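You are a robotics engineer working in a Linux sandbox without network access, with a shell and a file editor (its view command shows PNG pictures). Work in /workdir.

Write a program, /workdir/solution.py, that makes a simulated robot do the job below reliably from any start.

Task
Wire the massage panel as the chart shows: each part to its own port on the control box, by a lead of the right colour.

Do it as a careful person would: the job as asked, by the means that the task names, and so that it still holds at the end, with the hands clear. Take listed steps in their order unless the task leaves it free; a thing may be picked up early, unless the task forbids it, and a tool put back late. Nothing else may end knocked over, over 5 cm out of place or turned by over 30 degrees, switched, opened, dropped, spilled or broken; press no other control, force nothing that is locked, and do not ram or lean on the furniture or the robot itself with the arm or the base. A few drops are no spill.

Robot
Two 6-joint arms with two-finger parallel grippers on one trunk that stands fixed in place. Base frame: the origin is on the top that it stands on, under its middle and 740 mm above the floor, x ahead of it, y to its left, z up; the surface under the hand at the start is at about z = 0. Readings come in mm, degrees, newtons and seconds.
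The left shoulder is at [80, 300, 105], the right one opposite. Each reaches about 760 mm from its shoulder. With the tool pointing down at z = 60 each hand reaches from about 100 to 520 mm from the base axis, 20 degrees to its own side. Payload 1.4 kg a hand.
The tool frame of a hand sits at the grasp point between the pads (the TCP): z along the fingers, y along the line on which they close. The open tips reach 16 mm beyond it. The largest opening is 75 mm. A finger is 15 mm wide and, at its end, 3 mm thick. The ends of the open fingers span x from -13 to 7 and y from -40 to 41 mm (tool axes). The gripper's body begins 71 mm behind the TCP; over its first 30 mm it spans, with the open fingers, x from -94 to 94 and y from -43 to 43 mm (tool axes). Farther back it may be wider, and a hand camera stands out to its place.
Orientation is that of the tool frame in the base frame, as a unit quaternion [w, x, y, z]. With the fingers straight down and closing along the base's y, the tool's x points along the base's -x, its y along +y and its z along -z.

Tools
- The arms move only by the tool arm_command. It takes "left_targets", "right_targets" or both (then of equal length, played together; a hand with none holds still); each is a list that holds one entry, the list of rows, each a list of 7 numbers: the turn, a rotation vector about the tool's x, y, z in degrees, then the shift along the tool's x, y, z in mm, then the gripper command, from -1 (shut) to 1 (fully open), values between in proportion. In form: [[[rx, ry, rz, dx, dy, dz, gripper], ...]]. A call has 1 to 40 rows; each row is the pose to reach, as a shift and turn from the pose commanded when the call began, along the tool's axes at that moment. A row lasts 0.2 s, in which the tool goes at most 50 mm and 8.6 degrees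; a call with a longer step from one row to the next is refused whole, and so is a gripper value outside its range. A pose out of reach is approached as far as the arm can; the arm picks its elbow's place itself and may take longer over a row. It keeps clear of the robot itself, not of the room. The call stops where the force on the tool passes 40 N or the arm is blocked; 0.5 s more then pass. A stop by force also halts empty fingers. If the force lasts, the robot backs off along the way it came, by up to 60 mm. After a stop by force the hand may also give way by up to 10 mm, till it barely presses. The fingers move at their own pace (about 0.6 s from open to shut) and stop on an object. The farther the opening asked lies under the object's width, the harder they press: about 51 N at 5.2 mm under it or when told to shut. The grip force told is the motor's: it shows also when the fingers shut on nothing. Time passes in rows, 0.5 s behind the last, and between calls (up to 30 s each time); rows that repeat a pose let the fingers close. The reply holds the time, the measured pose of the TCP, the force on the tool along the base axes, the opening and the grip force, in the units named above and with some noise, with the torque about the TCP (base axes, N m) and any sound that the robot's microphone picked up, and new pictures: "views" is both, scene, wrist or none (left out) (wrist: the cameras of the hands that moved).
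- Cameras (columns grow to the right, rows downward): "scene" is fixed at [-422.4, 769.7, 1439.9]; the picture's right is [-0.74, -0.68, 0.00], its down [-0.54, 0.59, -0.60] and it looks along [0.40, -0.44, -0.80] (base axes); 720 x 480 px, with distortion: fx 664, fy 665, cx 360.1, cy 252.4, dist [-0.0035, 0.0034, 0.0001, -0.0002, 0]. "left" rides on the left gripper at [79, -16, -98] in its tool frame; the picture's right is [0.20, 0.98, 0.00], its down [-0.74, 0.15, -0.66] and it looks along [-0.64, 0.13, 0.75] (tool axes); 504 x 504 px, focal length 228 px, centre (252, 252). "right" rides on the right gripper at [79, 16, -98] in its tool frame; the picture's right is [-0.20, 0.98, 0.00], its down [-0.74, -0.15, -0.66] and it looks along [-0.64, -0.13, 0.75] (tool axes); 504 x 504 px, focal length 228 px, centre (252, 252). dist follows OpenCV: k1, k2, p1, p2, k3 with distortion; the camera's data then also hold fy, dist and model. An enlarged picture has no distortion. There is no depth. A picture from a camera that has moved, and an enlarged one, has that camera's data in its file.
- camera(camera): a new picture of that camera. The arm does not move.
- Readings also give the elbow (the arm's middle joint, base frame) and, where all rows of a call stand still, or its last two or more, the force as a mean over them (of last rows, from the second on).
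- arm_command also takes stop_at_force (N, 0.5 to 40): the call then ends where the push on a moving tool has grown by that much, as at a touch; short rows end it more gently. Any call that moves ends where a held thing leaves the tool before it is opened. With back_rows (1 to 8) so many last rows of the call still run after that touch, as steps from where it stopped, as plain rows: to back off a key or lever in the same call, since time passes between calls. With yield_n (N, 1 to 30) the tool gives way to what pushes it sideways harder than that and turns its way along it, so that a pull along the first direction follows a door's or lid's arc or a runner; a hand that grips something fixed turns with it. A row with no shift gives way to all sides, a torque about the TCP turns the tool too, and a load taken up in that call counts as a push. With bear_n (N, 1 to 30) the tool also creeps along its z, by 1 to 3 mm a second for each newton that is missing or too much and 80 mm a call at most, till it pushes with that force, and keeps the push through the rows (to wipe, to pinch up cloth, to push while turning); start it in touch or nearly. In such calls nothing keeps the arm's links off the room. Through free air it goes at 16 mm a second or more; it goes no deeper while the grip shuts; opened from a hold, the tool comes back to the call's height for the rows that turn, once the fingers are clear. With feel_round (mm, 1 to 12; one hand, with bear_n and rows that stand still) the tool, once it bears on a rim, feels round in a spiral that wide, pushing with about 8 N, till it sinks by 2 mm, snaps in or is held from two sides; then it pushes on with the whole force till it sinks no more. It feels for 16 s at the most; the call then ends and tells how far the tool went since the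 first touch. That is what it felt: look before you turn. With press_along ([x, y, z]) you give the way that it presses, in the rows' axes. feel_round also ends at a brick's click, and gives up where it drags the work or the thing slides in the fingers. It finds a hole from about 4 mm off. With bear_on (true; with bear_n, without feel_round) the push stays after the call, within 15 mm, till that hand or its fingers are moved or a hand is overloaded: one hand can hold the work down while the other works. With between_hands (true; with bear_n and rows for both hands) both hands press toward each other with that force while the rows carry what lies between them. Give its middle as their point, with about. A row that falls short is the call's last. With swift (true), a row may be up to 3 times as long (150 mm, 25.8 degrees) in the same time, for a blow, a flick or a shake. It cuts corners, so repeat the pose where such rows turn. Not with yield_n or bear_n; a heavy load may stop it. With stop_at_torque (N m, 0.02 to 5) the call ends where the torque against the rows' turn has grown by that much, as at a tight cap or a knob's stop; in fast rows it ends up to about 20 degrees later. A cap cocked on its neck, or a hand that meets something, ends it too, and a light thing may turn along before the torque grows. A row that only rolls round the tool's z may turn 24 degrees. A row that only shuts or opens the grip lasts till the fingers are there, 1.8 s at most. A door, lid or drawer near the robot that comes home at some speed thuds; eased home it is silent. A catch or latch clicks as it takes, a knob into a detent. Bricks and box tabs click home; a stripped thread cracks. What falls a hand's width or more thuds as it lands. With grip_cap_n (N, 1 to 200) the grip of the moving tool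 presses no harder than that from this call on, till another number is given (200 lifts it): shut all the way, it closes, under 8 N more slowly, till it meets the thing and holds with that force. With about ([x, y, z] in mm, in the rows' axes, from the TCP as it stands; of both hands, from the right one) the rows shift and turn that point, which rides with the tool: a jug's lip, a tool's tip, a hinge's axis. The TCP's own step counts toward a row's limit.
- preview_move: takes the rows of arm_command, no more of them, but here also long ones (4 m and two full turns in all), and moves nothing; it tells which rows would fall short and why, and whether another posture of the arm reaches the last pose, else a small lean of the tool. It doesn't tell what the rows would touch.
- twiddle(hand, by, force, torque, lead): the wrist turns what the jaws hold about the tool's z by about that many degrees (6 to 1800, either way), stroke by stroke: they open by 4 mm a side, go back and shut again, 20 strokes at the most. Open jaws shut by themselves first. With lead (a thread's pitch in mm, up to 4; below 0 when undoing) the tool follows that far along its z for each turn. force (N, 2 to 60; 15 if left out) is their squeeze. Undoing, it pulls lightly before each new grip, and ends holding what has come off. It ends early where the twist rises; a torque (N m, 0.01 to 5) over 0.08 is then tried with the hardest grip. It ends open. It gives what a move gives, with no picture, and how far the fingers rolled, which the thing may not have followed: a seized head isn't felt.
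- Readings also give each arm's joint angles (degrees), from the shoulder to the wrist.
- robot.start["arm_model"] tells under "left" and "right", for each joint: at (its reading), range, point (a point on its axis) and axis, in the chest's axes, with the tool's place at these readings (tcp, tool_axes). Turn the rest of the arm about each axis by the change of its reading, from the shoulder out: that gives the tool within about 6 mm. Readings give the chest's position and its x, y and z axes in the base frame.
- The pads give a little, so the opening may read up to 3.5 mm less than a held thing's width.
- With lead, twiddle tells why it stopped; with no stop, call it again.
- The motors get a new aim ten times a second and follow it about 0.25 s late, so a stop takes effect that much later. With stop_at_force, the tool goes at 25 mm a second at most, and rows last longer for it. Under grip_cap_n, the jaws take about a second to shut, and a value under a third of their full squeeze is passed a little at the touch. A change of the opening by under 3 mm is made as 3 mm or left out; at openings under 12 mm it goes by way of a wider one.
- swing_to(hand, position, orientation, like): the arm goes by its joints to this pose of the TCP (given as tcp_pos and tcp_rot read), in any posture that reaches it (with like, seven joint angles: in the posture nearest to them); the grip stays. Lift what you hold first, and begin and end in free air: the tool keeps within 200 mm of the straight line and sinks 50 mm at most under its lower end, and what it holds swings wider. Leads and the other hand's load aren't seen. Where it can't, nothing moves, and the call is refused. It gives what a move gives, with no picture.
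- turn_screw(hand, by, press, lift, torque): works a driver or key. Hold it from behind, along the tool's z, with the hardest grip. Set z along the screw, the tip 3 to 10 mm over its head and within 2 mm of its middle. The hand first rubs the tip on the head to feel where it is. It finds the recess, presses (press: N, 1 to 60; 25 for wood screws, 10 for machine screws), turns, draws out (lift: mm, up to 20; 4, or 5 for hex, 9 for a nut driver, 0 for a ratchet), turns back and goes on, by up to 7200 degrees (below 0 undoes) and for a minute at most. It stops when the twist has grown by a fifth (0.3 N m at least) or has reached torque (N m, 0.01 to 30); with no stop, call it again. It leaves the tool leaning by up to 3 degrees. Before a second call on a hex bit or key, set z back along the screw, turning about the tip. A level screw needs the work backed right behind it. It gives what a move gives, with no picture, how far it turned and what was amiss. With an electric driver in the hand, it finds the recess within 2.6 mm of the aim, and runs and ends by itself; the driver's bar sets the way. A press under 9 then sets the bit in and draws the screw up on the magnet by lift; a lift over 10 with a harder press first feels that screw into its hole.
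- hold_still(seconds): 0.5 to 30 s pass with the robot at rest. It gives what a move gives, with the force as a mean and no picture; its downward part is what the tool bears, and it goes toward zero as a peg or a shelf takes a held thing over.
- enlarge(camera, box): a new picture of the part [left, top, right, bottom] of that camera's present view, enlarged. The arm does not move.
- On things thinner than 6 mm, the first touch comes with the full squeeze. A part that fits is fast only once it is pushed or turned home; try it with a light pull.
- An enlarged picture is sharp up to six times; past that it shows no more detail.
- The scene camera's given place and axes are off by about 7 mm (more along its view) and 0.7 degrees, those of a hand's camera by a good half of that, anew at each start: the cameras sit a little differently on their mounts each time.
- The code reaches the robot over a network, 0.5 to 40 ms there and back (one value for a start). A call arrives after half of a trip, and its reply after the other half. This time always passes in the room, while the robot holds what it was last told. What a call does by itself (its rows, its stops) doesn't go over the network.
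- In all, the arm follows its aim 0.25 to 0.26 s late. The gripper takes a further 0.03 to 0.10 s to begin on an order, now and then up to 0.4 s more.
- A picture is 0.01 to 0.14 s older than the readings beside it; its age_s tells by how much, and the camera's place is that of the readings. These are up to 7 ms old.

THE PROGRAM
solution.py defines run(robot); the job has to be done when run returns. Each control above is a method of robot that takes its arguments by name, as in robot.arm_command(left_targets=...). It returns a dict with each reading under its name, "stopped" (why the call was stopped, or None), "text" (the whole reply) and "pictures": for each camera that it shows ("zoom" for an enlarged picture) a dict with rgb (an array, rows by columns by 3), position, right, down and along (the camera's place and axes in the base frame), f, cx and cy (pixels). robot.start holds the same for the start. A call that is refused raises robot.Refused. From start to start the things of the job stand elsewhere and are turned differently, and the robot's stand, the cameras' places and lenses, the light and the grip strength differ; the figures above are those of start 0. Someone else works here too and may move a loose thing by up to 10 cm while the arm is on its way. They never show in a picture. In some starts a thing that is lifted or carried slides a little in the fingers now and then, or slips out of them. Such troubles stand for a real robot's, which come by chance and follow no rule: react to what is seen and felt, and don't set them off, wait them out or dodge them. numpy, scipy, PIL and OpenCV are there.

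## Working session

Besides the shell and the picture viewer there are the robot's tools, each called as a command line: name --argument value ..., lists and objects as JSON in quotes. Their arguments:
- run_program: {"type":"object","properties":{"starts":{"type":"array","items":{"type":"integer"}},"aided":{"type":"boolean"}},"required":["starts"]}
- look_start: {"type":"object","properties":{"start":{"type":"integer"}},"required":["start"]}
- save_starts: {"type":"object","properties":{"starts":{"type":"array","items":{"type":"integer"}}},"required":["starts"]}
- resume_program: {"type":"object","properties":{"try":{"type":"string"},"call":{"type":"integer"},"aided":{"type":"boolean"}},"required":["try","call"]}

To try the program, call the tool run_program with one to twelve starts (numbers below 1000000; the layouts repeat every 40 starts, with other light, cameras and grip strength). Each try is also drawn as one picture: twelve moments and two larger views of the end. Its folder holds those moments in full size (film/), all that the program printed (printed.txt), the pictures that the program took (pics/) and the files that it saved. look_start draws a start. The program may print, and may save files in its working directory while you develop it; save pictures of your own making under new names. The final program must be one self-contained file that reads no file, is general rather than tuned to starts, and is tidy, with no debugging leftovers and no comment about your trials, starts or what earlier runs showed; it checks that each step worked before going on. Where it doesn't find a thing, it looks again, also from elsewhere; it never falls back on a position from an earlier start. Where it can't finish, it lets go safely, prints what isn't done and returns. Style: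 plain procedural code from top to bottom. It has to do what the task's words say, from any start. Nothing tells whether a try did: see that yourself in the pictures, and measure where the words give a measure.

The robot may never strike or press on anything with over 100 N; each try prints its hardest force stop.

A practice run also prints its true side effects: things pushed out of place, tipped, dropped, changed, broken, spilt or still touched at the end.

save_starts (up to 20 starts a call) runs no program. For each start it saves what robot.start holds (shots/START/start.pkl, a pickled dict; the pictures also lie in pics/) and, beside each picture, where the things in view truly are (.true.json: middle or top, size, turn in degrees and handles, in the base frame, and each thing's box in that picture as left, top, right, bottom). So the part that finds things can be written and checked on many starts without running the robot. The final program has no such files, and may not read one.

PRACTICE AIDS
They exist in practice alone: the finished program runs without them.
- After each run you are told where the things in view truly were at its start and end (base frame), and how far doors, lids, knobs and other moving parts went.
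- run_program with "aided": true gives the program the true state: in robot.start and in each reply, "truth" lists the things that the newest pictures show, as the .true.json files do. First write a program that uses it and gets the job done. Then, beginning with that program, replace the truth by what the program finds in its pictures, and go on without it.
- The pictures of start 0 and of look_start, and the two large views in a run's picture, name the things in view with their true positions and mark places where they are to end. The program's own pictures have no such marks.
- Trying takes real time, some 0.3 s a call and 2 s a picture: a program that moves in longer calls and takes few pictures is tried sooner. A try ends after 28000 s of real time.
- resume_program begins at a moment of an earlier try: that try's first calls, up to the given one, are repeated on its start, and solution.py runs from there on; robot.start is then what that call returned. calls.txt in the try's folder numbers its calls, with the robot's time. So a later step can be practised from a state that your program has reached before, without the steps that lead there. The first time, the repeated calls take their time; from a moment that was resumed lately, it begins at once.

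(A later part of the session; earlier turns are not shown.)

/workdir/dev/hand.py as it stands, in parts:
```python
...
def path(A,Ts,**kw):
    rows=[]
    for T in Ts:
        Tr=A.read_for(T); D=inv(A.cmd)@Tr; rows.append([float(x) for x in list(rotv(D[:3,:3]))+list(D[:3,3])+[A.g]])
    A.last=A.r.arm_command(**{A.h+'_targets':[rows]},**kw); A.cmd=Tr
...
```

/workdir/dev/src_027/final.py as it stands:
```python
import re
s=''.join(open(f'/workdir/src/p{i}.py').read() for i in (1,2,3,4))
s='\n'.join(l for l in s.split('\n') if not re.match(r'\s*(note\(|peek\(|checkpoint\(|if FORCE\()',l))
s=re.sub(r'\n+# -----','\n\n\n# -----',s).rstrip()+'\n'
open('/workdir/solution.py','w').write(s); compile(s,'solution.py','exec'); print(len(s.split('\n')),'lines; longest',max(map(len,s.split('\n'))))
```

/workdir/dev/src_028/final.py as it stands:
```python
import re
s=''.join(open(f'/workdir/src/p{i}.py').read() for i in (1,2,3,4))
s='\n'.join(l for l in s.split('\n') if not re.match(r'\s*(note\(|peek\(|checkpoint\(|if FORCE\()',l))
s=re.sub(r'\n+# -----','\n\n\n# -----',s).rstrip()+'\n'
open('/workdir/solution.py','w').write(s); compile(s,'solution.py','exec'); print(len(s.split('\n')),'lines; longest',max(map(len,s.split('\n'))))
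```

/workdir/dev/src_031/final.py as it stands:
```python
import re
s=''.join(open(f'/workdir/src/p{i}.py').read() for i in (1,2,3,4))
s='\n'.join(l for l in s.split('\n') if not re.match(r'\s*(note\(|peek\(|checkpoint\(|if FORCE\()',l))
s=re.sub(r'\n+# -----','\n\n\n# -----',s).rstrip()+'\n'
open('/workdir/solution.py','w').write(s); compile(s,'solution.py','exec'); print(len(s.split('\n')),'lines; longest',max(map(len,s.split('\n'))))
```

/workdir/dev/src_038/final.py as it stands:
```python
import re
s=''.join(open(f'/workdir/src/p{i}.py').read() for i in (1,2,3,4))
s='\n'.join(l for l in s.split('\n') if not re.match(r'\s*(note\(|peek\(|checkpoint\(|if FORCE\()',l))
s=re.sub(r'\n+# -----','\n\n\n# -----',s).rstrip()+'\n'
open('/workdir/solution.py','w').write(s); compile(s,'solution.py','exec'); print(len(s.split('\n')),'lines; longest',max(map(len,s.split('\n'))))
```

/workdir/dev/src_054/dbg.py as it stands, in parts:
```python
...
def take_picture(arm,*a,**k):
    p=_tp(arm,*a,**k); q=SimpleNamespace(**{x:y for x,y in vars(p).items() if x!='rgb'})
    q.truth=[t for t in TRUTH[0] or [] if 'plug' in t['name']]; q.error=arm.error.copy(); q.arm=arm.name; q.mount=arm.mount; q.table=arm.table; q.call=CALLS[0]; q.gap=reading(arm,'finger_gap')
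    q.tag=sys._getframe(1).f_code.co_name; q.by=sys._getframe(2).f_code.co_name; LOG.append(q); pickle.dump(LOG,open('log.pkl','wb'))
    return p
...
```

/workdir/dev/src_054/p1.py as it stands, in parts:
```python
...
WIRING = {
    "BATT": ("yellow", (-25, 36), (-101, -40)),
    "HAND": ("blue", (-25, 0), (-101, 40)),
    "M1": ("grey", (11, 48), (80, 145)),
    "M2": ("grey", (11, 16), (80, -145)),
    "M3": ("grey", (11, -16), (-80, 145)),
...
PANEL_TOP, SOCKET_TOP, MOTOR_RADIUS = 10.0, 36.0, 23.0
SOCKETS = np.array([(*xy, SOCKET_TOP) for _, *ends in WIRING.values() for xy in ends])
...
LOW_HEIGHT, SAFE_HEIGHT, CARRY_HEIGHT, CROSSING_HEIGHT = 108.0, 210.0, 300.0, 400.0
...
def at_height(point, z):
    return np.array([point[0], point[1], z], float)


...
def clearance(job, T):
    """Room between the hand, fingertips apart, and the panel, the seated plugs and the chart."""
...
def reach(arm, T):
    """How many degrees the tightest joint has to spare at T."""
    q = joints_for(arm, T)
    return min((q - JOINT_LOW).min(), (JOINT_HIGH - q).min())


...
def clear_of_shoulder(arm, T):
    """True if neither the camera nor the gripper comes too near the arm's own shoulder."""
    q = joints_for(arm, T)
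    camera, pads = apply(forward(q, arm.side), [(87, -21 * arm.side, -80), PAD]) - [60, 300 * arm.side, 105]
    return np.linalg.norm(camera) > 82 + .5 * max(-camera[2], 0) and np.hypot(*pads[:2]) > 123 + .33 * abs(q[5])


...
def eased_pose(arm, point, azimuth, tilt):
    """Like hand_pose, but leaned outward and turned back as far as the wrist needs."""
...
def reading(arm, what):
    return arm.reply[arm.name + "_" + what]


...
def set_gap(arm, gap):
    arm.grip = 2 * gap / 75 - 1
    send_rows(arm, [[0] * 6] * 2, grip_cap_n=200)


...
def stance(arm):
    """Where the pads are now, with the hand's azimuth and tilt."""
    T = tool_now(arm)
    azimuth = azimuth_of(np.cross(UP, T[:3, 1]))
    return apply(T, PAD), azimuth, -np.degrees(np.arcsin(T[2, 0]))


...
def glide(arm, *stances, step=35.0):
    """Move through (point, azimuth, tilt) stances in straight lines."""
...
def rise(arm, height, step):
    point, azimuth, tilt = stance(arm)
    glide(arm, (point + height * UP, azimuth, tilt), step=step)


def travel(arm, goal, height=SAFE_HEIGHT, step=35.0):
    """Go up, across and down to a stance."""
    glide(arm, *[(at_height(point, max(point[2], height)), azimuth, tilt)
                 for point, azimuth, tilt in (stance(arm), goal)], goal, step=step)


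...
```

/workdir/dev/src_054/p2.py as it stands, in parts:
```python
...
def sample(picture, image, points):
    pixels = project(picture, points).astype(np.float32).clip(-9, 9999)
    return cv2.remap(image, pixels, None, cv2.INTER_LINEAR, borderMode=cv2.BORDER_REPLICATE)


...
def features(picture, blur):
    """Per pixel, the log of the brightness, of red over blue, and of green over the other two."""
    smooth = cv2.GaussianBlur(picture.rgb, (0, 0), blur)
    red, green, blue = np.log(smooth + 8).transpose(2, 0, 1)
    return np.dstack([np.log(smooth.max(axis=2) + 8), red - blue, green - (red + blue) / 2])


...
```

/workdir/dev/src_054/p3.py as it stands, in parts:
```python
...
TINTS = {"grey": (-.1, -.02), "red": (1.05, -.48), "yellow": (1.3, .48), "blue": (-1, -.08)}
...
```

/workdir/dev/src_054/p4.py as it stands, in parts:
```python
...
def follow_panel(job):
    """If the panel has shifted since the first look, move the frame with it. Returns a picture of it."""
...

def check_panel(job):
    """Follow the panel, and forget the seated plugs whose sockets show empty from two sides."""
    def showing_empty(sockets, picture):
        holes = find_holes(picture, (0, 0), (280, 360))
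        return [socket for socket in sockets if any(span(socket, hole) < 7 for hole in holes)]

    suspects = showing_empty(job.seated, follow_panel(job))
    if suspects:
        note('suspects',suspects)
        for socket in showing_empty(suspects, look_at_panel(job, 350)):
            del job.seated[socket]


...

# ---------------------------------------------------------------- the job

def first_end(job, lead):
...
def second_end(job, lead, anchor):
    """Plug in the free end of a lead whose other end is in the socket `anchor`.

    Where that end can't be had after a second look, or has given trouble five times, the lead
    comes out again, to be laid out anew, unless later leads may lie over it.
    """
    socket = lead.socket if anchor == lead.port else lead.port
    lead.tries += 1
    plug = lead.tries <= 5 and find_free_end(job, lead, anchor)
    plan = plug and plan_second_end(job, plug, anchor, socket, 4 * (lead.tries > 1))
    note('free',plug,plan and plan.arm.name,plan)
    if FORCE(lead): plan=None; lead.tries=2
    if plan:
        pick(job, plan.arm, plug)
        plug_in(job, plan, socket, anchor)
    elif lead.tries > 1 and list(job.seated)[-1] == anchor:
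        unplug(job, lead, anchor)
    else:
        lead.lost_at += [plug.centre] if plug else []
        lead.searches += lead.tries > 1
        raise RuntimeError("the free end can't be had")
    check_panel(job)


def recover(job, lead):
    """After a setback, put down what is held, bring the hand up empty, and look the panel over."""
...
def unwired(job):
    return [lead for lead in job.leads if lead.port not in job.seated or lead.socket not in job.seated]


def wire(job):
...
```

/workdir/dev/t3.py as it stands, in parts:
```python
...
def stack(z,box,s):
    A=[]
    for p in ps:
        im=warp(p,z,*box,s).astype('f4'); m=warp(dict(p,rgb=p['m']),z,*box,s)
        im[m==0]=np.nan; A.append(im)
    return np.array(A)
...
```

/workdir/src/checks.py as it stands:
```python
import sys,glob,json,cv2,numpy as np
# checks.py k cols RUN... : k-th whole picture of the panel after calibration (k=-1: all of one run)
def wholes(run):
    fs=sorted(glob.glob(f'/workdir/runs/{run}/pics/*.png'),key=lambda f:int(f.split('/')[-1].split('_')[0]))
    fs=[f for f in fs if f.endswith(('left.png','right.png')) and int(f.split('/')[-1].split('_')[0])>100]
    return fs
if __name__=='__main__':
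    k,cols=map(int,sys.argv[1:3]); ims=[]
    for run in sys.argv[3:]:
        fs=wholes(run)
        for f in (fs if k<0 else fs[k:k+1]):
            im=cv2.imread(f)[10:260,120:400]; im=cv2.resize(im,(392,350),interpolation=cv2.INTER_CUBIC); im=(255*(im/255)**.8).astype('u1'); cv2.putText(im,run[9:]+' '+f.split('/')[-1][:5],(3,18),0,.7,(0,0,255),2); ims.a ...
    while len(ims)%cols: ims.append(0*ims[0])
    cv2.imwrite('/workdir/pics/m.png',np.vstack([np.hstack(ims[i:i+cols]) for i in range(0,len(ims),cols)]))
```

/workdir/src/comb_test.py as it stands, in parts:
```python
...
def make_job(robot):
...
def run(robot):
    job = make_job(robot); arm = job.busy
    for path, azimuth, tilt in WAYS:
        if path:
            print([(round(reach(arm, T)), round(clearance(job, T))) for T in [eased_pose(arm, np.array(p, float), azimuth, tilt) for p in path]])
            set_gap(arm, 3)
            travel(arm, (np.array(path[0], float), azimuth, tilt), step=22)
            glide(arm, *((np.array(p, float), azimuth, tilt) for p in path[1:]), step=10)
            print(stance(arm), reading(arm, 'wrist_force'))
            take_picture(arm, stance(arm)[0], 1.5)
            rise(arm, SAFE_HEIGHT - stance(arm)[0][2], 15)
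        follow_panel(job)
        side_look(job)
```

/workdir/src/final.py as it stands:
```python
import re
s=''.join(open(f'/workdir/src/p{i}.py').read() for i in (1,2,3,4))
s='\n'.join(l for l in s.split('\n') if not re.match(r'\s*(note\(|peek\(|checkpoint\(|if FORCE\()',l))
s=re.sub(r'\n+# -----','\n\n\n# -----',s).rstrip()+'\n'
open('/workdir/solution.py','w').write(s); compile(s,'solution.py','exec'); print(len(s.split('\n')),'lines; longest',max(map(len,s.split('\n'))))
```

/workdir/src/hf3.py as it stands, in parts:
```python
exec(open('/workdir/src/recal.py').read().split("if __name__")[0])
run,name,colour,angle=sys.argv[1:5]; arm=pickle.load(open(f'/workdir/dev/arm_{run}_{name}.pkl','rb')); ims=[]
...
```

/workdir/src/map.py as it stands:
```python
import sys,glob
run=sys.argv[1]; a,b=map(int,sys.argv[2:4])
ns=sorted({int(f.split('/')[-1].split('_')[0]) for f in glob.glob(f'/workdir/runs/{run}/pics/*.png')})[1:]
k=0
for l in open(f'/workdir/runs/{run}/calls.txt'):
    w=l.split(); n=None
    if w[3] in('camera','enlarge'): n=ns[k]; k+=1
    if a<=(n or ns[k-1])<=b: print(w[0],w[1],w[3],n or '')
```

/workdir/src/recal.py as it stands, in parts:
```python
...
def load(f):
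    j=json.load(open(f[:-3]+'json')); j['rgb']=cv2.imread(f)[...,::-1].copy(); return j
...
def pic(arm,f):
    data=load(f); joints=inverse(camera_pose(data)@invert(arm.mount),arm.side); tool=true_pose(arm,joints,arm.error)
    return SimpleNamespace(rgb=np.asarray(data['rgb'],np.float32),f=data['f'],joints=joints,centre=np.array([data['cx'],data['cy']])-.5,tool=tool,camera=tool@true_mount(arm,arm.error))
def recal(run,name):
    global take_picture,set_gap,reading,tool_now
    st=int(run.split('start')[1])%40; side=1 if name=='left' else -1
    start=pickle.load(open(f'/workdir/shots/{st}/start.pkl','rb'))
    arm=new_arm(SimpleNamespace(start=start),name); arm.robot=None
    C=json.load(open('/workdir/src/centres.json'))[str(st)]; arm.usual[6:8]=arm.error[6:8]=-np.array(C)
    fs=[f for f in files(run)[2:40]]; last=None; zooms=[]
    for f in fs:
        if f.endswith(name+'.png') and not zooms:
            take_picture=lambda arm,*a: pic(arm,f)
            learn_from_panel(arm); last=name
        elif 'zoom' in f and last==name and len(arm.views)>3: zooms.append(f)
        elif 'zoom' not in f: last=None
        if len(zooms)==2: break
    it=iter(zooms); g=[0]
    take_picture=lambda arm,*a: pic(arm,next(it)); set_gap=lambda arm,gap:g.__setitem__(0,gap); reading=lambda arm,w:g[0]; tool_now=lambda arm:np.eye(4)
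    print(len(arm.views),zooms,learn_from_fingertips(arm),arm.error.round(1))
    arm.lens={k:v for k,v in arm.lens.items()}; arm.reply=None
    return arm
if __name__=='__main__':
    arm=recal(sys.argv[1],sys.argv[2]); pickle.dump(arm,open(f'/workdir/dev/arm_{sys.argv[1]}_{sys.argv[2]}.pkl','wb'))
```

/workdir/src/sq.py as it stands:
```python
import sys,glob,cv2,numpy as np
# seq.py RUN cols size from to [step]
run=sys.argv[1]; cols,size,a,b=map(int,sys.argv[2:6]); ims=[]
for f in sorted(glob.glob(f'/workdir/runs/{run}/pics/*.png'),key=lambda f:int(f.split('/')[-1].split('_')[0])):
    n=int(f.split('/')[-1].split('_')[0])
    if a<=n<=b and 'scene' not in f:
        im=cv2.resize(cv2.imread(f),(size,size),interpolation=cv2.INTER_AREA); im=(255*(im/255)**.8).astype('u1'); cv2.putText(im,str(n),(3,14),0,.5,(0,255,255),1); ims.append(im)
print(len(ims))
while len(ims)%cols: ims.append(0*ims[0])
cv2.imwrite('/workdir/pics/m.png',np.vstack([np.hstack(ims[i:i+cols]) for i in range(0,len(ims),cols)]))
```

resume_program --try "054_start226" --call 150

```text
start 226: the program ran to its end; ended at 249 s after 15 calls; force stops 0; side effects: none; picture: runs/055_start226/film.png
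truly, at the start (base frame, mm): grey lead middle [356.0, 253.0, 3.0]; grey plug middle [212.0, 253.0, 6.0], turned -90.0 degrees; grey plug middle [500.0, 253.0, 6.0], turned -90.0 degrees; grey lead middle [356.0, -187.0, 3.0]; grey plug middle [500.0, -187.0, 6.0], turned -90.0 degrees; grey lead middle [386.0, 367.0, 3.0]; grey plug middle [244.0, 346.0, 6.0], turned -81.0 degrees; grey plug middle [529.0, 389.0, 6.0], turned -81.0 degrees; grey lead middle [340.0, -283.0, 3.0]; grey plug middle [198.0, -307.0, 6.0], turned -81.0 degrees; grey plug middle [482.0, -260.0, 6.0], turned -81.0 degrees; red lead middle [342.0, 294.0, 3.0]; red plug middle [199.0, 292.0, 6.0], turned -89.0 degrees; red plug middle [486.0, 295.0, 6.0], turned -89.0 degrees; blue lead middle [356.0, -225.0, 3.0]; blue plug middle [502.0, -225.0, 6.0], turned -90.0 degrees
truly, at the end (base frame, mm): grey lead middle [356.0, 253.0, 3.0]; grey plug middle [212.0, 253.0, 6.0], turned -90.0 degrees; grey plug middle [500.0, 253.0, 6.0], turned -90.0 degrees; grey lead middle [356.0, -187.0, 3.0]; grey plug middle [212.0, -187.0, 6.0], turned -90.0 degrees; grey plug middle [500.0, -187.0, 6.0], turned -90.0 degrees; grey lead middle [386.0, 367.0, 3.0]; grey plug middle [244.0, 346.0, 6.0], turned -81.0 degrees; grey plug middle [529.0, 389.0, 6.0], turned -81.0 degrees; grey lead middle [340.0, -283.0, 3.0]; grey plug middle [198.0, -307.0, 6.0], turned -81.0 degrees; grey plug middle [482.0, -260.0, 6.0], turned -81.0 degrees; red lead middle [342.0, 294.0, 3.0]; red plug middle [199.0, 292.0, 6.0], turned -89.0 degrees; red plug middle [486.0, 295.0, 6.0], turned -89.0 degrees; blue lead middle [356.0, -225.0, 3.0]
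[(5, 44), (23, 34)]
(array([-139.4,    1.1,   59.9]), 179.84133930357902, -0.3035130755388712) [0.1, -1.8, 0.5]
```

```bash
cd /workdir/src; ls ../runs/055_start226/pics | grep png | tr '\n' ' '; python3 sq.py 055_start226 5 380 1 9999
```

```text
180_left.png 182_left.png 184_zoom.png 190_zoom.png 194_left.png 197_zoom.png 6
```

View /workdir/pics/m.png

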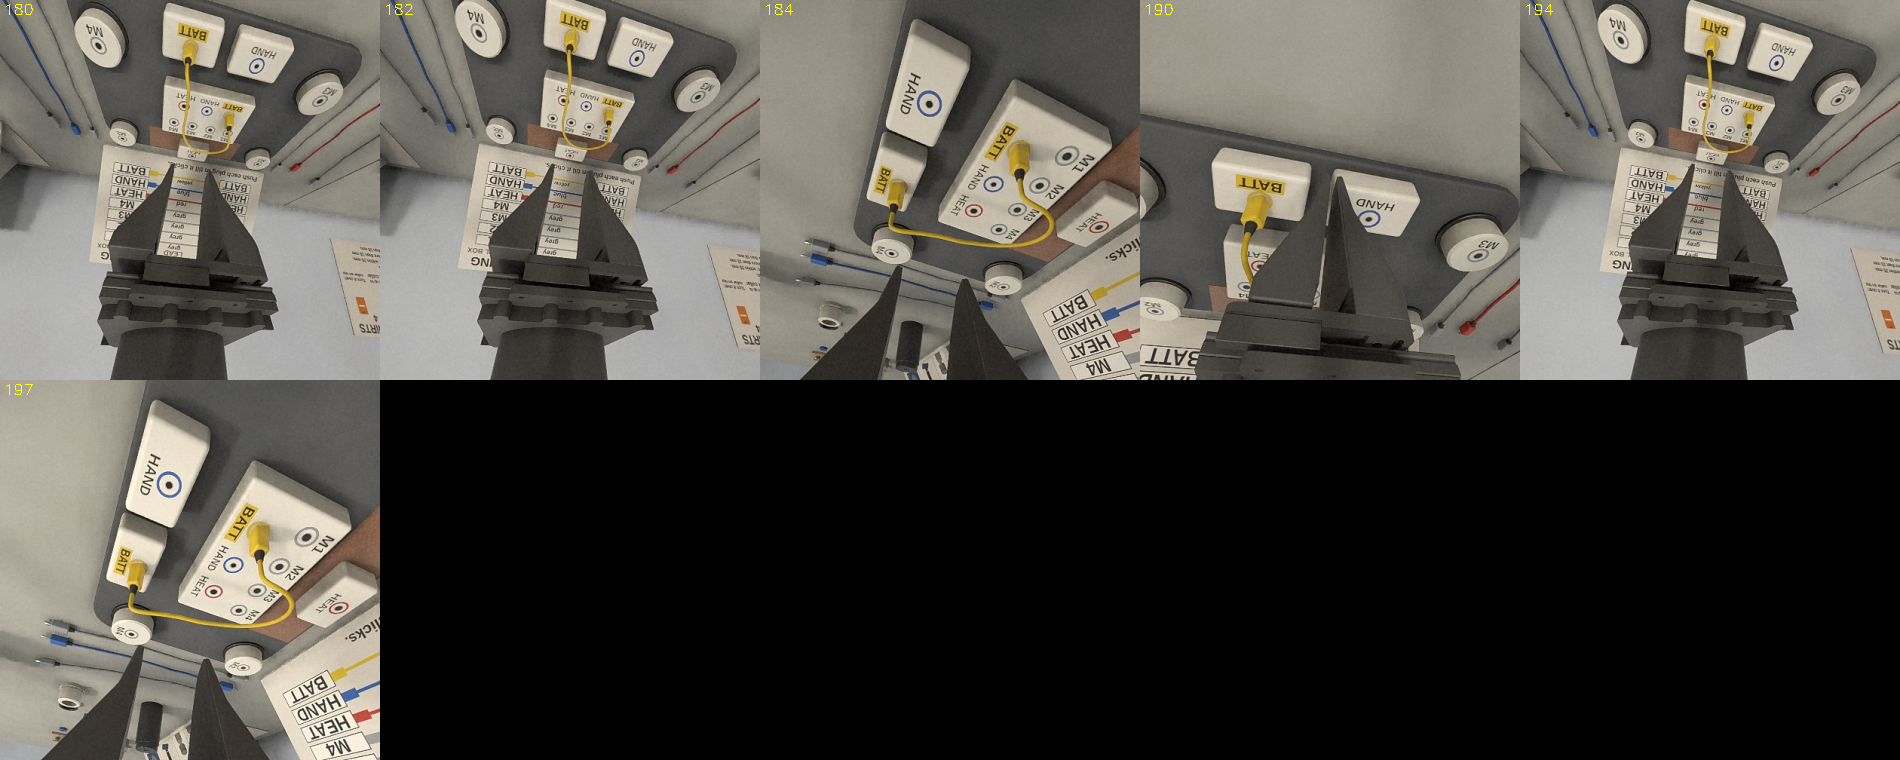

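```bash
cd /workdir/src; cat > tri.py <<'EOF'
exec(open('/workdir/src/recal.py').read().split("if __name__")[0])
arm=pickle.load(open(f'/workdir/dev/arm_{sys.argv[1]}.pkl','rb')); run=sys.argv[2]
ps=[pic(arm,glob.glob(f'/workdir/runs/{run}/pics/{n}_*.png')[0]) for n in sys.argv[3:]]
G=np.mgrid[-150:100:2.,-100:110:2.,36:180:2.].transpose(1,2,3,0); ok=np.ones(G.shape[:3],bool)
for p in ps:
    F=features(p,.6)-arm.table; m=((F[...,1]>.7)&(F[...,2]>.2)).astype('f4'); m=cv2.dilate(m,np.ones((3,3)))
    ok&=sample(p,m,G.reshape(-1,G.shape[2],3)).reshape(G.shape[:3])>.5
P=G[ok]; im=np.full((440,1100,3),255,'u1')
for s in SOCKETS: cv2.circle(im,(int(220-2*s[1]),int(200-2*s[0]*.8)),6,(0,0,0),1)
for x,y,z in P:
    c=cv2.applyColorMap(np.uint8([[(z-36)*1.75]]),cv2.COLORMAP_JET)[0,0].tolist()
    cv2.circle(im,(int(220-2*y),int(200-1.6*x)),1,c,-1); cv2.circle(im,(int(850+2*x),int(430-2*z)),1,c,-1)
for z in (36,60,80,100,120,140): cv2.line(im,(520,430-2*z),(1090,430-2*z),(200,200,200)); cv2.putText(im,str(z),(490,434-2*z),0,.4,(0,0,0))
for x in (-100,-50,0,50): cv2.putText(im,str(x),(840+2*x,400),0,.4,(0,0,0))
cv2.imwrite('/workdir/pics/m.png',im)
EOF
python3 tri.py 054_start226_left 055_start226 182 184
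```

```text
(no output)
```

View /workdir/pics/m.png

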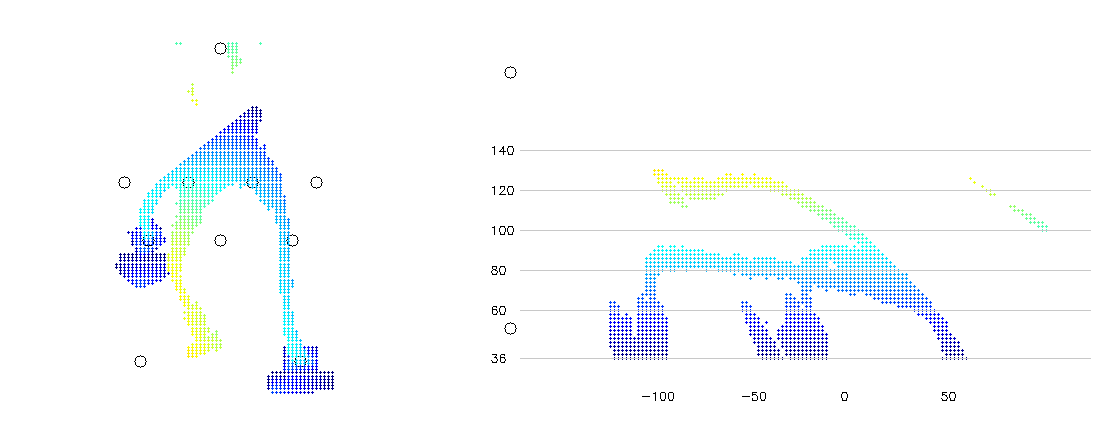

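```bash
cd /workdir/src; python3 - <<'EOF'
s=open('comb_test.py').read()
s=s.replace('''            glide(arm, *((np.array(p, float), azimuth, tilt) for p in path[1:]), step=10)
            print(stance(arm), reading(arm, 'wrist_force'))
            take_picture(arm, stance(arm)[0], 1.5)
''','''            for p in path:
                glide(arm, (np.array(p, float), azimuth, tilt), step=10)
                print(stance(arm), reading(arm, 'wrist_force'))
                take_picture(arm, stance(arm)[0], 1.5)
''')
open('comb_test.py','w').write(s)
EOF
./ct 054_start226 "[([(55,-5,48),(-20,0,48),(-70,0,48),(-125,0,48)],180,5)]"
```

```text
(no output)
```

resume_program --try "054_start226" --call 150

```text
start 226: the program ran to its end; ended at 245 s after 16 calls; force stops 0; side effects: none; picture: runs/056_start226/film.png
truly, at the start (base frame, mm): grey lead middle [356.0, 253.0, 3.0]; grey plug middle [212.0, 253.0, 6.0], turned -90.0 degrees; grey plug middle [500.0, 253.0, 6.0], turned -90.0 degrees; grey lead middle [356.0, -187.0, 3.0]; grey plug middle [500.0, -187.0, 6.0], turned -90.0 degrees; grey lead middle [386.0, 367.0, 3.0]; grey plug middle [244.0, 346.0, 6.0], turned -81.0 degrees; grey plug middle [529.0, 389.0, 6.0], turned -81.0 degrees; grey lead middle [340.0, -283.0, 3.0]; grey plug middle [198.0, -307.0, 6.0], turned -81.0 degrees; grey plug middle [482.0, -260.0, 6.0], turned -81.0 degrees; red lead middle [342.0, 294.0, 3.0]; red plug middle [199.0, 292.0, 6.0], turned -89.0 degrees; red plug middle [486.0, 295.0, 6.0], turned -89.0 degrees; blue lead middle [356.0, -225.0, 3.0]; blue plug middle [502.0, -225.0, 6.0], turned -90.0 degrees
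truly, at the end (base frame, mm): grey lead middle [356.0, 253.0, 3.0]; grey plug middle [212.0, 253.0, 6.0], turned -90.0 degrees; grey plug middle [500.0, 253.0, 6.0], turned -90.0 degrees; grey lead middle [356.0, -187.0, 3.0]; grey plug middle [212.0, -187.0, 6.0], turned -90.0 degrees; grey plug middle [500.0, -187.0, 6.0], turned -90.0 degrees; grey lead middle [386.0, 367.0, 3.0]; grey plug middle [244.0, 346.0, 6.0], turned -81.0 degrees; grey plug middle [529.0, 389.0, 6.0], turned -81.0 degrees; grey lead middle [340.0, -283.0, 3.0]; grey plug middle [198.0, -307.0, 6.0], turned -81.0 degrees; grey plug middle [482.0, -260.0, 6.0], turned -81.0 degrees; red lead middle [342.0, 294.0, 3.0]; red plug middle [199.0, 292.0, 6.0], turned -89.0 degrees; red plug middle [486.0, 295.0, 6.0], turned -89.0 degrees; blue lead middle [356.0, -225.0, 3.0]
[(7, 23), (23, 28), (27, 23), (29, 28)]
(array([54.8, -4.3, 46.3]), -179.84793528166082, 4.937840073884967) [-0.7, 0.5, -0.5]
(array([-18.7,  -1.6,  47.6]), 179.9391334435082, 5.151207090003141) [1.6, 0.1, -0.6]
(array([-67.8,   1.7,  47.2]), 179.98804640888315, 5.519540701767798) [2.9, -1.8, 0.2]
(array([-113.4,    0.2,   49.5]), -179.953627039387, 8.07811382623777) [2.6, 1.4, 0.5]
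```

```bash
cd /workdir/src; python3 sq.py 056_start226 4 400 181 9999
```

```text
7
```

View /workdir/pics/m.png

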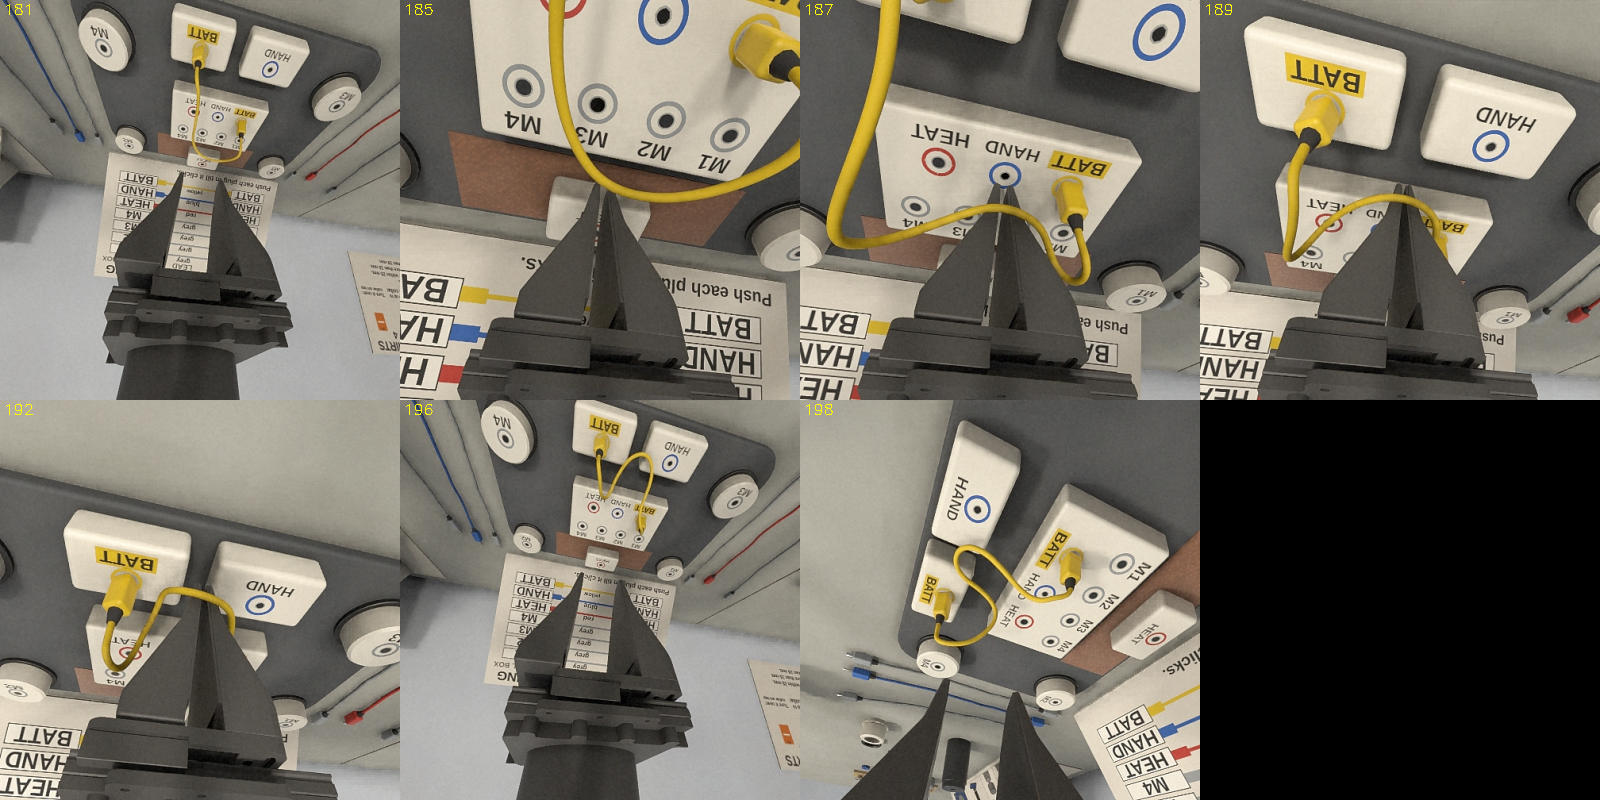

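```bash
cd /workdir/src; python3 - <<'EOF'
def sub(f,a,b):
    s=open(f).read(); assert s.count(a)==1,(f,a,s.count(a)); open(f,'w').write(s.replace(a,b))
sub('p4.py','''def check_panel(job):''','''def slack_over_ports(job):
    """True if the yellow lead shows over the right half of the far row of ports, or behind it."""
    picture = look_at_panel(job, 300, 180)
    x, y = np.mgrid[5:100, -70:-5]
    tints = sample(picture, features(picture, .5) - job.busy.table, np.stack([x, y, 0 * x + SOCKET_TOP], axis=-1))
    yellow = (tints[..., 1:] > .45 * np.array(TINTS["yellow"])).all(axis=-1)
    note('slack',yellow.sum())
    return yellow.sum() > 40


def check_panel(job):''')
sub('p4.py','''# ---------------------------------------------------------------- the job
''','''def dress_slack(job):
    """If the yellow lead has sagged back over the empty ports, push it to the front with shut fingers."""
    for _ in range(2):
        if not slack_over_ports(job):
            return
        set_gap(job.busy, 3)
        travel(job.busy, (at_height((55, -5), SOCKET_TOP + 12), 180, 5), step=22)
        glide(job.busy, (at_height((-115, 2), SOCKET_TOP + 12), 180, 5), step=10)
        rise(job.busy, SAFE_HEIGHT - SOCKET_TOP, 15)


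# ---------------------------------------------------------------- the job
''')
sub('p4.py','''        raise RuntimeError("the free end can't be had")
    check_panel(job)
''','''        raise RuntimeError("the free end can't be had")
    check_panel(job)
    if lead.colour == "yellow" and set(job.seated) == {lead.port, lead.socket}:
        dress_slack(job)
''')
EOF
cat > sl.py <<'EOF'
exec(open('/workdir/src/recal.py').read().split("if __name__")[0])
from checks import wholes
import json
C=json.load(open('centres.json'))
for k,v in {30:(416,-3),31:(416,-3),32:(381,33),33:(416,68)}.items(): C.setdefault(str(k),v)
json.dump(C,open('centres.json','w'))
for k in (30,31,32,33):
    if not os.path.exists(f'/workdir/shots/{k}/start.pkl'): print('no shots',k)
def note(*a): print('  ',*a,end='')
import io,contextlib
for run in sorted(os.path.basename(d) for d in glob.glob('/workdir/runs/054_*')):
    fs=wholes(run); name=fs[0].split('_')[-1][:-4]
    with contextlib.redirect_stdout(io.StringIO()): arm=recal(run,name)
    pickle.dump(arm,open(f'/workdir/dev/arm_{run}_{name}.pkl','wb'))
    job=SimpleNamespace(busy=arm,seated={k:1 for k in WIRING['BATT'][1:]},room=np.eye(4)); print(run,name,end='')
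    for f in fs[:3]:
        look_at_panel=lambda *a: pic(arm,f); slack_over_ports(job)
    Ts=[eased_pose(arm,at_height((x,y),z),180,5) for x,y,z in ((55,-5,210),(55,-5,48),(-25,-2,48),(-60,0,48),(-100,1,48),(-115,2,48),(-115,2,220))]
    print('  ',[(round(reach(arm,T)),round(clearance(job,T)),int(clear_of_shoulder(arm,T)),round(np.degrees(np.arccos(-T[2,2])))) for T in Ts])
EOF
python3 sl.py
```

```text
no shots 30
no shots 31
no shots 32
no shots 33
054_start224 left   slack 0   slack 0   slack 0   [(5, 80, 1, 30), (4, 27, 1, 8), (21, 28, 1, 5), (25, 23, 1, 5), (27, 32, 1, 5), (28, 28, 1, 5), (3, 199, 1, 16)]
054_start225 left   slack 0   slack 0   slack 0   [(7, 83, 1, 31), (5, 29, 1, 9), (18, 28, 1, 5), (22, 23, 1, 5), (25, 32, 1, 5), (26, 28, 1, 5), (3, 198, 1, 18)]
054_start226 left   slack 312   slack 280   slack 78   [(5, 73, 1, 27), (7, 23, 1, 5), (23, 28, 1, 5), (26, 23, 1, 5), (28, 32, 1, 5), (29, 28, 1, 5), (1, 199, 1, 14)]
054_start227 left   slack 0   slack 0   slack 0   [(5, 76, 1, 28), (4, 25, 1, 6), (19, 28, 1, 5), (23, 23, 1, 5), (25, 32, 1, 5), (26, 28, 1, 5), (3, 198, 1, 17)]
054_start228 left   slack 0   slack 0   slack 0   [(5, 76, 1, 28), (5, 25, 1, 6), (20, 28, 1, 5), (23, 23, 1, 5), (26, 32, 1, 5), (26, 28, 1, 5), (1, 198, 1, 16)]
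054_start229 left   slack 0   slack 0   slack 0   [(6, 73, 1, 27), (10, 23, 1, 5), (26, 28, 1, 5), (28, 23, 1, 5), (30, 32, 1, 5), (31, 28, 1, 5), (3, 199, 1, 14)]Traceback (most recent call last):
  File "/workdir/src/sl.py", line 13, in <module>
    with contextlib.redirect_stdout(io.StringIO()): arm=recal(run,name)
                                                        ~~~~~^^^^^^^^^^
  File "<string>", line 12, in recal
FileNotFoundError: [Errno 2] No such file or directory: '/workdir/shots/30/start.pkl'
```

```bash
cd /workdir/src; sed -i "s#open(f'/workdir/shots/{st}/start.pkl','rb')#open(f'/workdir/shots/{st if st<30 else 0}/start.pkl','rb')#" recal.py; sed -i "s#glob.glob('/workdir/runs/054_\*')):#glob.glob('/workdir/runs/054_*'))[int(sys.argv[1]):]:#" sl.py; python3 sl.py 6; python3 map.py 054_start259 155 160 | tail -4; python3 map.py 054_start230 175 180 | tail -4; python3 map.py 054_start224 175 180 | tail -4
```

```text
no shots 30
no shots 31
no shots 32
no shots 33
054_start230 right   slack 0   slack 0   slack 0   [(3, 83, 1, 34), (8, 27, 1, 15), (14, 28, 1, 5), (19, 23, 1, 5), (22, 32, 1, 5), (23, 28, 1, 5), (3, 197, 1, 19)]
054_start231 right   slack 0   slack 0   slack 0   [(8, 85, 1, 36), (7, 27, 1, 15), (13, 28, 1, 5), (18, 23, 1, 5), (22, 32, 1, 5), (23, 28, 1, 5), (3, 197, 1, 19)]
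054_start232 left   slack 0   slack 0   slack 0   [(6, 78, 1, 30), (4, 26, 1, 8), (16, 28, 1, 5), (20, 23, 1, 5), (23, 32, 1, 5), (23, 28, 1, 5), (3, 197, 1, 19)]
054_start233 left   slack 0   slack 0   slack 0   [(4, 80, 1, 30), (7, 29, 1, 9), (19, 28, 1, 5), (23, 23, 1, 5), (26, 32, 1, 5), (27, 28, 1, 5), (2, 199, 1, 16)]
054_start259 left   slack 0   slack 0   slack 0   [(1, 65, 1, 17), (24, 23, 1, 5), (30, 28, 1, 5), (31, 23, 1, 5), (32, 32, 1, 5), (31, 28, 1, 5), (1, 200, 1, 15)]
054_start263 left   slack 0   slack 0   slack 0   [(3, 67, 1, 18), (23, 23, 1, 5), (30, 28, 1, 5), (31, 23, 1, 5), (31, 32, 1, 5), (31, 28, 1, 5), (2, 199, 1, 17)]
134 191.6 camera 159
135 195.8 arm_command 
151 221.4 camera 179
152 226.3 arm_command 
151 212.2 camera 179
152 217.1 arm_command 
153 218.2 arm_command 
154 221.5 arm_command 
```

```bash
cd /workdir/src; cat >> comb_test.py <<'EOF'
def run(robot):
    global slack_over_ports
    job = make_job(robot); follow_panel(job)
    if WAYS == 'force':
        real, first = slack_over_ports, [1]
        slack_over_ports = lambda job: real(job) or bool(first and first.pop())
    dress_slack(job)
    if WAYS == 'all':
        wire(job); print([l.name for l in unwired(job)])
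EOF
./ct 054_start226 "'all'"
```

```text
(no output)
```

resume_program --try "054_start226" --call 150

```text
start 226: the program ran to its end; ended at 1184 s after 673 calls; force stops 0; side effects: none; picture: runs/057_start226/film.png
truly, at the start (base frame, mm): grey lead middle [356.0, 253.0, 3.0]; grey plug middle [212.0, 253.0, 6.0], turned -90.0 degrees; grey plug middle [500.0, 253.0, 6.0], turned -90.0 degrees; grey lead middle [356.0, -187.0, 3.0]; grey plug middle [500.0, -187.0, 6.0], turned -90.0 degrees; grey lead middle [386.0, 367.0, 3.0]; grey plug middle [244.0, 346.0, 6.0], turned -81.0 degrees; grey plug middle [529.0, 389.0, 6.0], turned -81.0 degrees; grey lead middle [340.0, -283.0, 3.0]; grey plug middle [198.0, -307.0, 6.0], turned -81.0 degrees; grey plug middle [482.0, -260.0, 6.0], turned -81.0 degrees; red lead middle [342.0, 294.0, 3.0]; red plug middle [199.0, 292.0, 6.0], turned -89.0 degrees; red plug middle [486.0, 295.0, 6.0], turned -89.0 degrees; blue lead middle [356.0, -225.0, 3.0]; blue plug middle [502.0, -225.0, 6.0], turned -90.0 degrees
truly, at the end (base frame, mm): grey lead middle [387.0, 145.0, 83.0]; grey plug middle [381.0, 80.0, 47.0], turned -16.0 degrees; grey plug middle [448.0, 179.0, 47.0], turned -25.0 degrees; grey lead middle [345.0, 104.0, 67.0]; grey plug middle [383.0, 16.0, 47.0], turned 3.0 degrees; grey plug middle [288.0, 175.0, 47.0], turned 31.0 degrees; grey lead middle [427.0, -24.0, 60.0]; grey plug middle [382.0, 48.0, 47.0], turned -158.0 degrees; grey plug middle [455.0, -111.0, 47.0], turned -156.0 degrees; grey lead middle [372.0, -81.0, 80.0]; grey plug middle [384.0, -16.0, 48.0], turned -138.0 degrees; grey plug middle [295.0, -115.0, 47.0], turned 138.0 degrees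; red lead middle [419.0, 19.0, 57.0]; red plug middle [347.0, -5.0, 47.0], turned -167.0 degrees; red plug middle [467.0, 34.0, 48.0], turned 168.0 degrees; blue lead middle [330.0, 78.0, 65.0]
HAND: the panel has shifted.
[]
```

```bash
cd /workdir/src; NAMES=right ./ct 054_start230 "'force'"
```

```text
(no output)
```

resume_program --try "054_start230" --call 151

```text
start 230: the program ran to its end; ended at 240 s after 11 calls; force stops 0; side effects: none; picture: runs/058_start230/film.png
truly, at the start (base frame, mm): grey lead middle [391.0, 218.0, 3.0]; grey plug middle [248.0, 217.0, 6.0], turned -90.0 degrees; grey lead middle [391.0, -222.0, 3.0]; grey plug middle [248.0, -223.0, 6.0], turned -90.0 degrees; grey plug middle [535.0, -223.0, 6.0], turned -90.0 degrees; grey lead middle [335.0, 299.0, 3.0]; grey plug middle [200.0, 251.0, 6.0], turned -70.0 degrees; grey plug middle [471.0, 348.0, 6.0], turned -70.0 degrees; grey lead middle [388.0, -340.0, 3.0]; grey plug middle [245.0, -357.0, 6.0], turned -84.0 degrees; grey plug middle [531.0, -324.0, 6.0], turned -84.0 degrees; red lead middle [391.0, 256.0, 3.0]; red plug middle [248.0, 256.0, 6.0], turned -90.0 degrees; red plug middle [535.0, 256.0, 6.0], turned -90.0 degrees; blue lead middle [391.0, -260.0, 3.0]; blue plug middle [245.0, -261.0, 6.0], turned -90.0 degrees
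truly, at the end (base frame, mm): grey lead middle [391.0, 218.0, 3.0]; grey plug middle [248.0, 217.0, 6.0], turned -90.0 degrees; grey plug middle [535.0, 217.0, 6.0], turned -90.0 degrees; grey lead middle [391.0, -222.0, 3.0]; grey plug middle [248.0, -223.0, 6.0], turned -90.0 degrees; grey plug middle [535.0, -223.0, 6.0], turned -90.0 degrees; grey lead middle [335.0, 299.0, 3.0]; grey plug middle [200.0, 251.0, 6.0], turned -70.0 degrees; grey plug middle [471.0, 348.0, 6.0], turned -70.0 degrees; grey lead middle [388.0, -340.0, 3.0]; grey plug middle [245.0, -357.0, 6.0], turned -84.0 degrees; grey plug middle [531.0, -324.0, 6.0], turned -84.0 degrees; red lead middle [391.0, 256.0, 3.0]; red plug middle [248.0, 256.0, 6.0], turned -90.0 degrees; red plug middle [535.0, 256.0, 6.0], turned -90.0 degrees; blue lead middle [391.0, -260.0, 3.0]
```

```bash
cd /workdir/src; NAMES=left ./ct 054_start259 "'force'"
```

```text
(no output)
```

resume_program --try "054_start259" --call 134

```text
start 259: the program ran to its end; ended at 210 s after 11 calls; force stops 0; side effects: none; picture: runs/059_start259/film.png
truly, at the start (base frame, mm): grey lead middle [356.0, 606.0, 3.0]; grey plug middle [212.0, 606.0, 6.0], turned -90.0 degrees; grey plug middle [500.0, 606.0, 6.0], turned -90.0 degrees; grey lead middle [364.0, 164.0, 3.0]; grey plug middle [221.0, 159.0, 6.0], turned -88.0 degrees; grey plug middle [508.0, 168.0, 6.0], turned -88.0 degrees; grey lead middle [379.0, 676.0, 3.0]; grey plug middle [236.0, 688.0, 6.0], turned -95.0 degrees; grey plug middle [522.0, 663.0, 6.0], turned -95.0 degrees; grey lead middle [434.0, 70.0, 3.0]; grey plug middle [293.0, 41.0, 6.0], turned -79.0 degrees; grey plug middle [575.0, 98.0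, 6.0], turned -79.0 degrees; red lead middle [356.0, 645.0, 3.0]; red plug middle [212.0, 644.0, 6.0], turned -90.0 degrees; red plug middle [500.0, 644.0, 6.0], turned -90.0 degrees; blue lead middle [343.0, 97.0, 3.0]
truly, at the end (base frame, mm): grey lead middle [356.0, 606.0, 3.0]; grey plug middle [212.0, 606.0, 6.0], turned -90.0 degrees; grey plug middle [500.0, 606.0, 6.0], turned -90.0 degrees; grey lead middle [364.0, 164.0, 3.0]; grey plug middle [221.0, 159.0, 6.0], turned -88.0 degrees; grey plug middle [508.0, 168.0, 6.0], turned -88.0 degrees; grey lead middle [379.0, 676.0, 3.0]; grey plug middle [236.0, 688.0, 6.0], turned -95.0 degrees; grey plug middle [522.0, 663.0, 6.0], turned -95.0 degrees; grey lead middle [434.0, 70.0, 3.0]; grey plug middle [293.0, 41.0, 6.0], turned -79.0 degrees; grey plug middle [575.0, 98.0, 6.0], turned -79.0 degrees; red lead middle [356.0, 645.0, 3.0]; red plug middle [212.0, 644.0, 6.0], turned -90.0 degrees; red plug middle [500.0, 644.0, 6.0], turned -90.0 degrees; blue lead middle [343.0, 97.0, 3.0]
```

```bash
cd /workdir/src; python3 final.py; python3 checks.py -1 6 057_start226 058_start230 059_start259;  python3 -c "
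import cv2; im=cv2.imread('/workdir/pics/m.png'); cv2.imwrite('/workdir/pics/m.png',cv2.resize(im,None,fx=.75,fy=.75,interpolation=cv2.INTER_AREA))"
```

```text
1780 lines; longest 117
```

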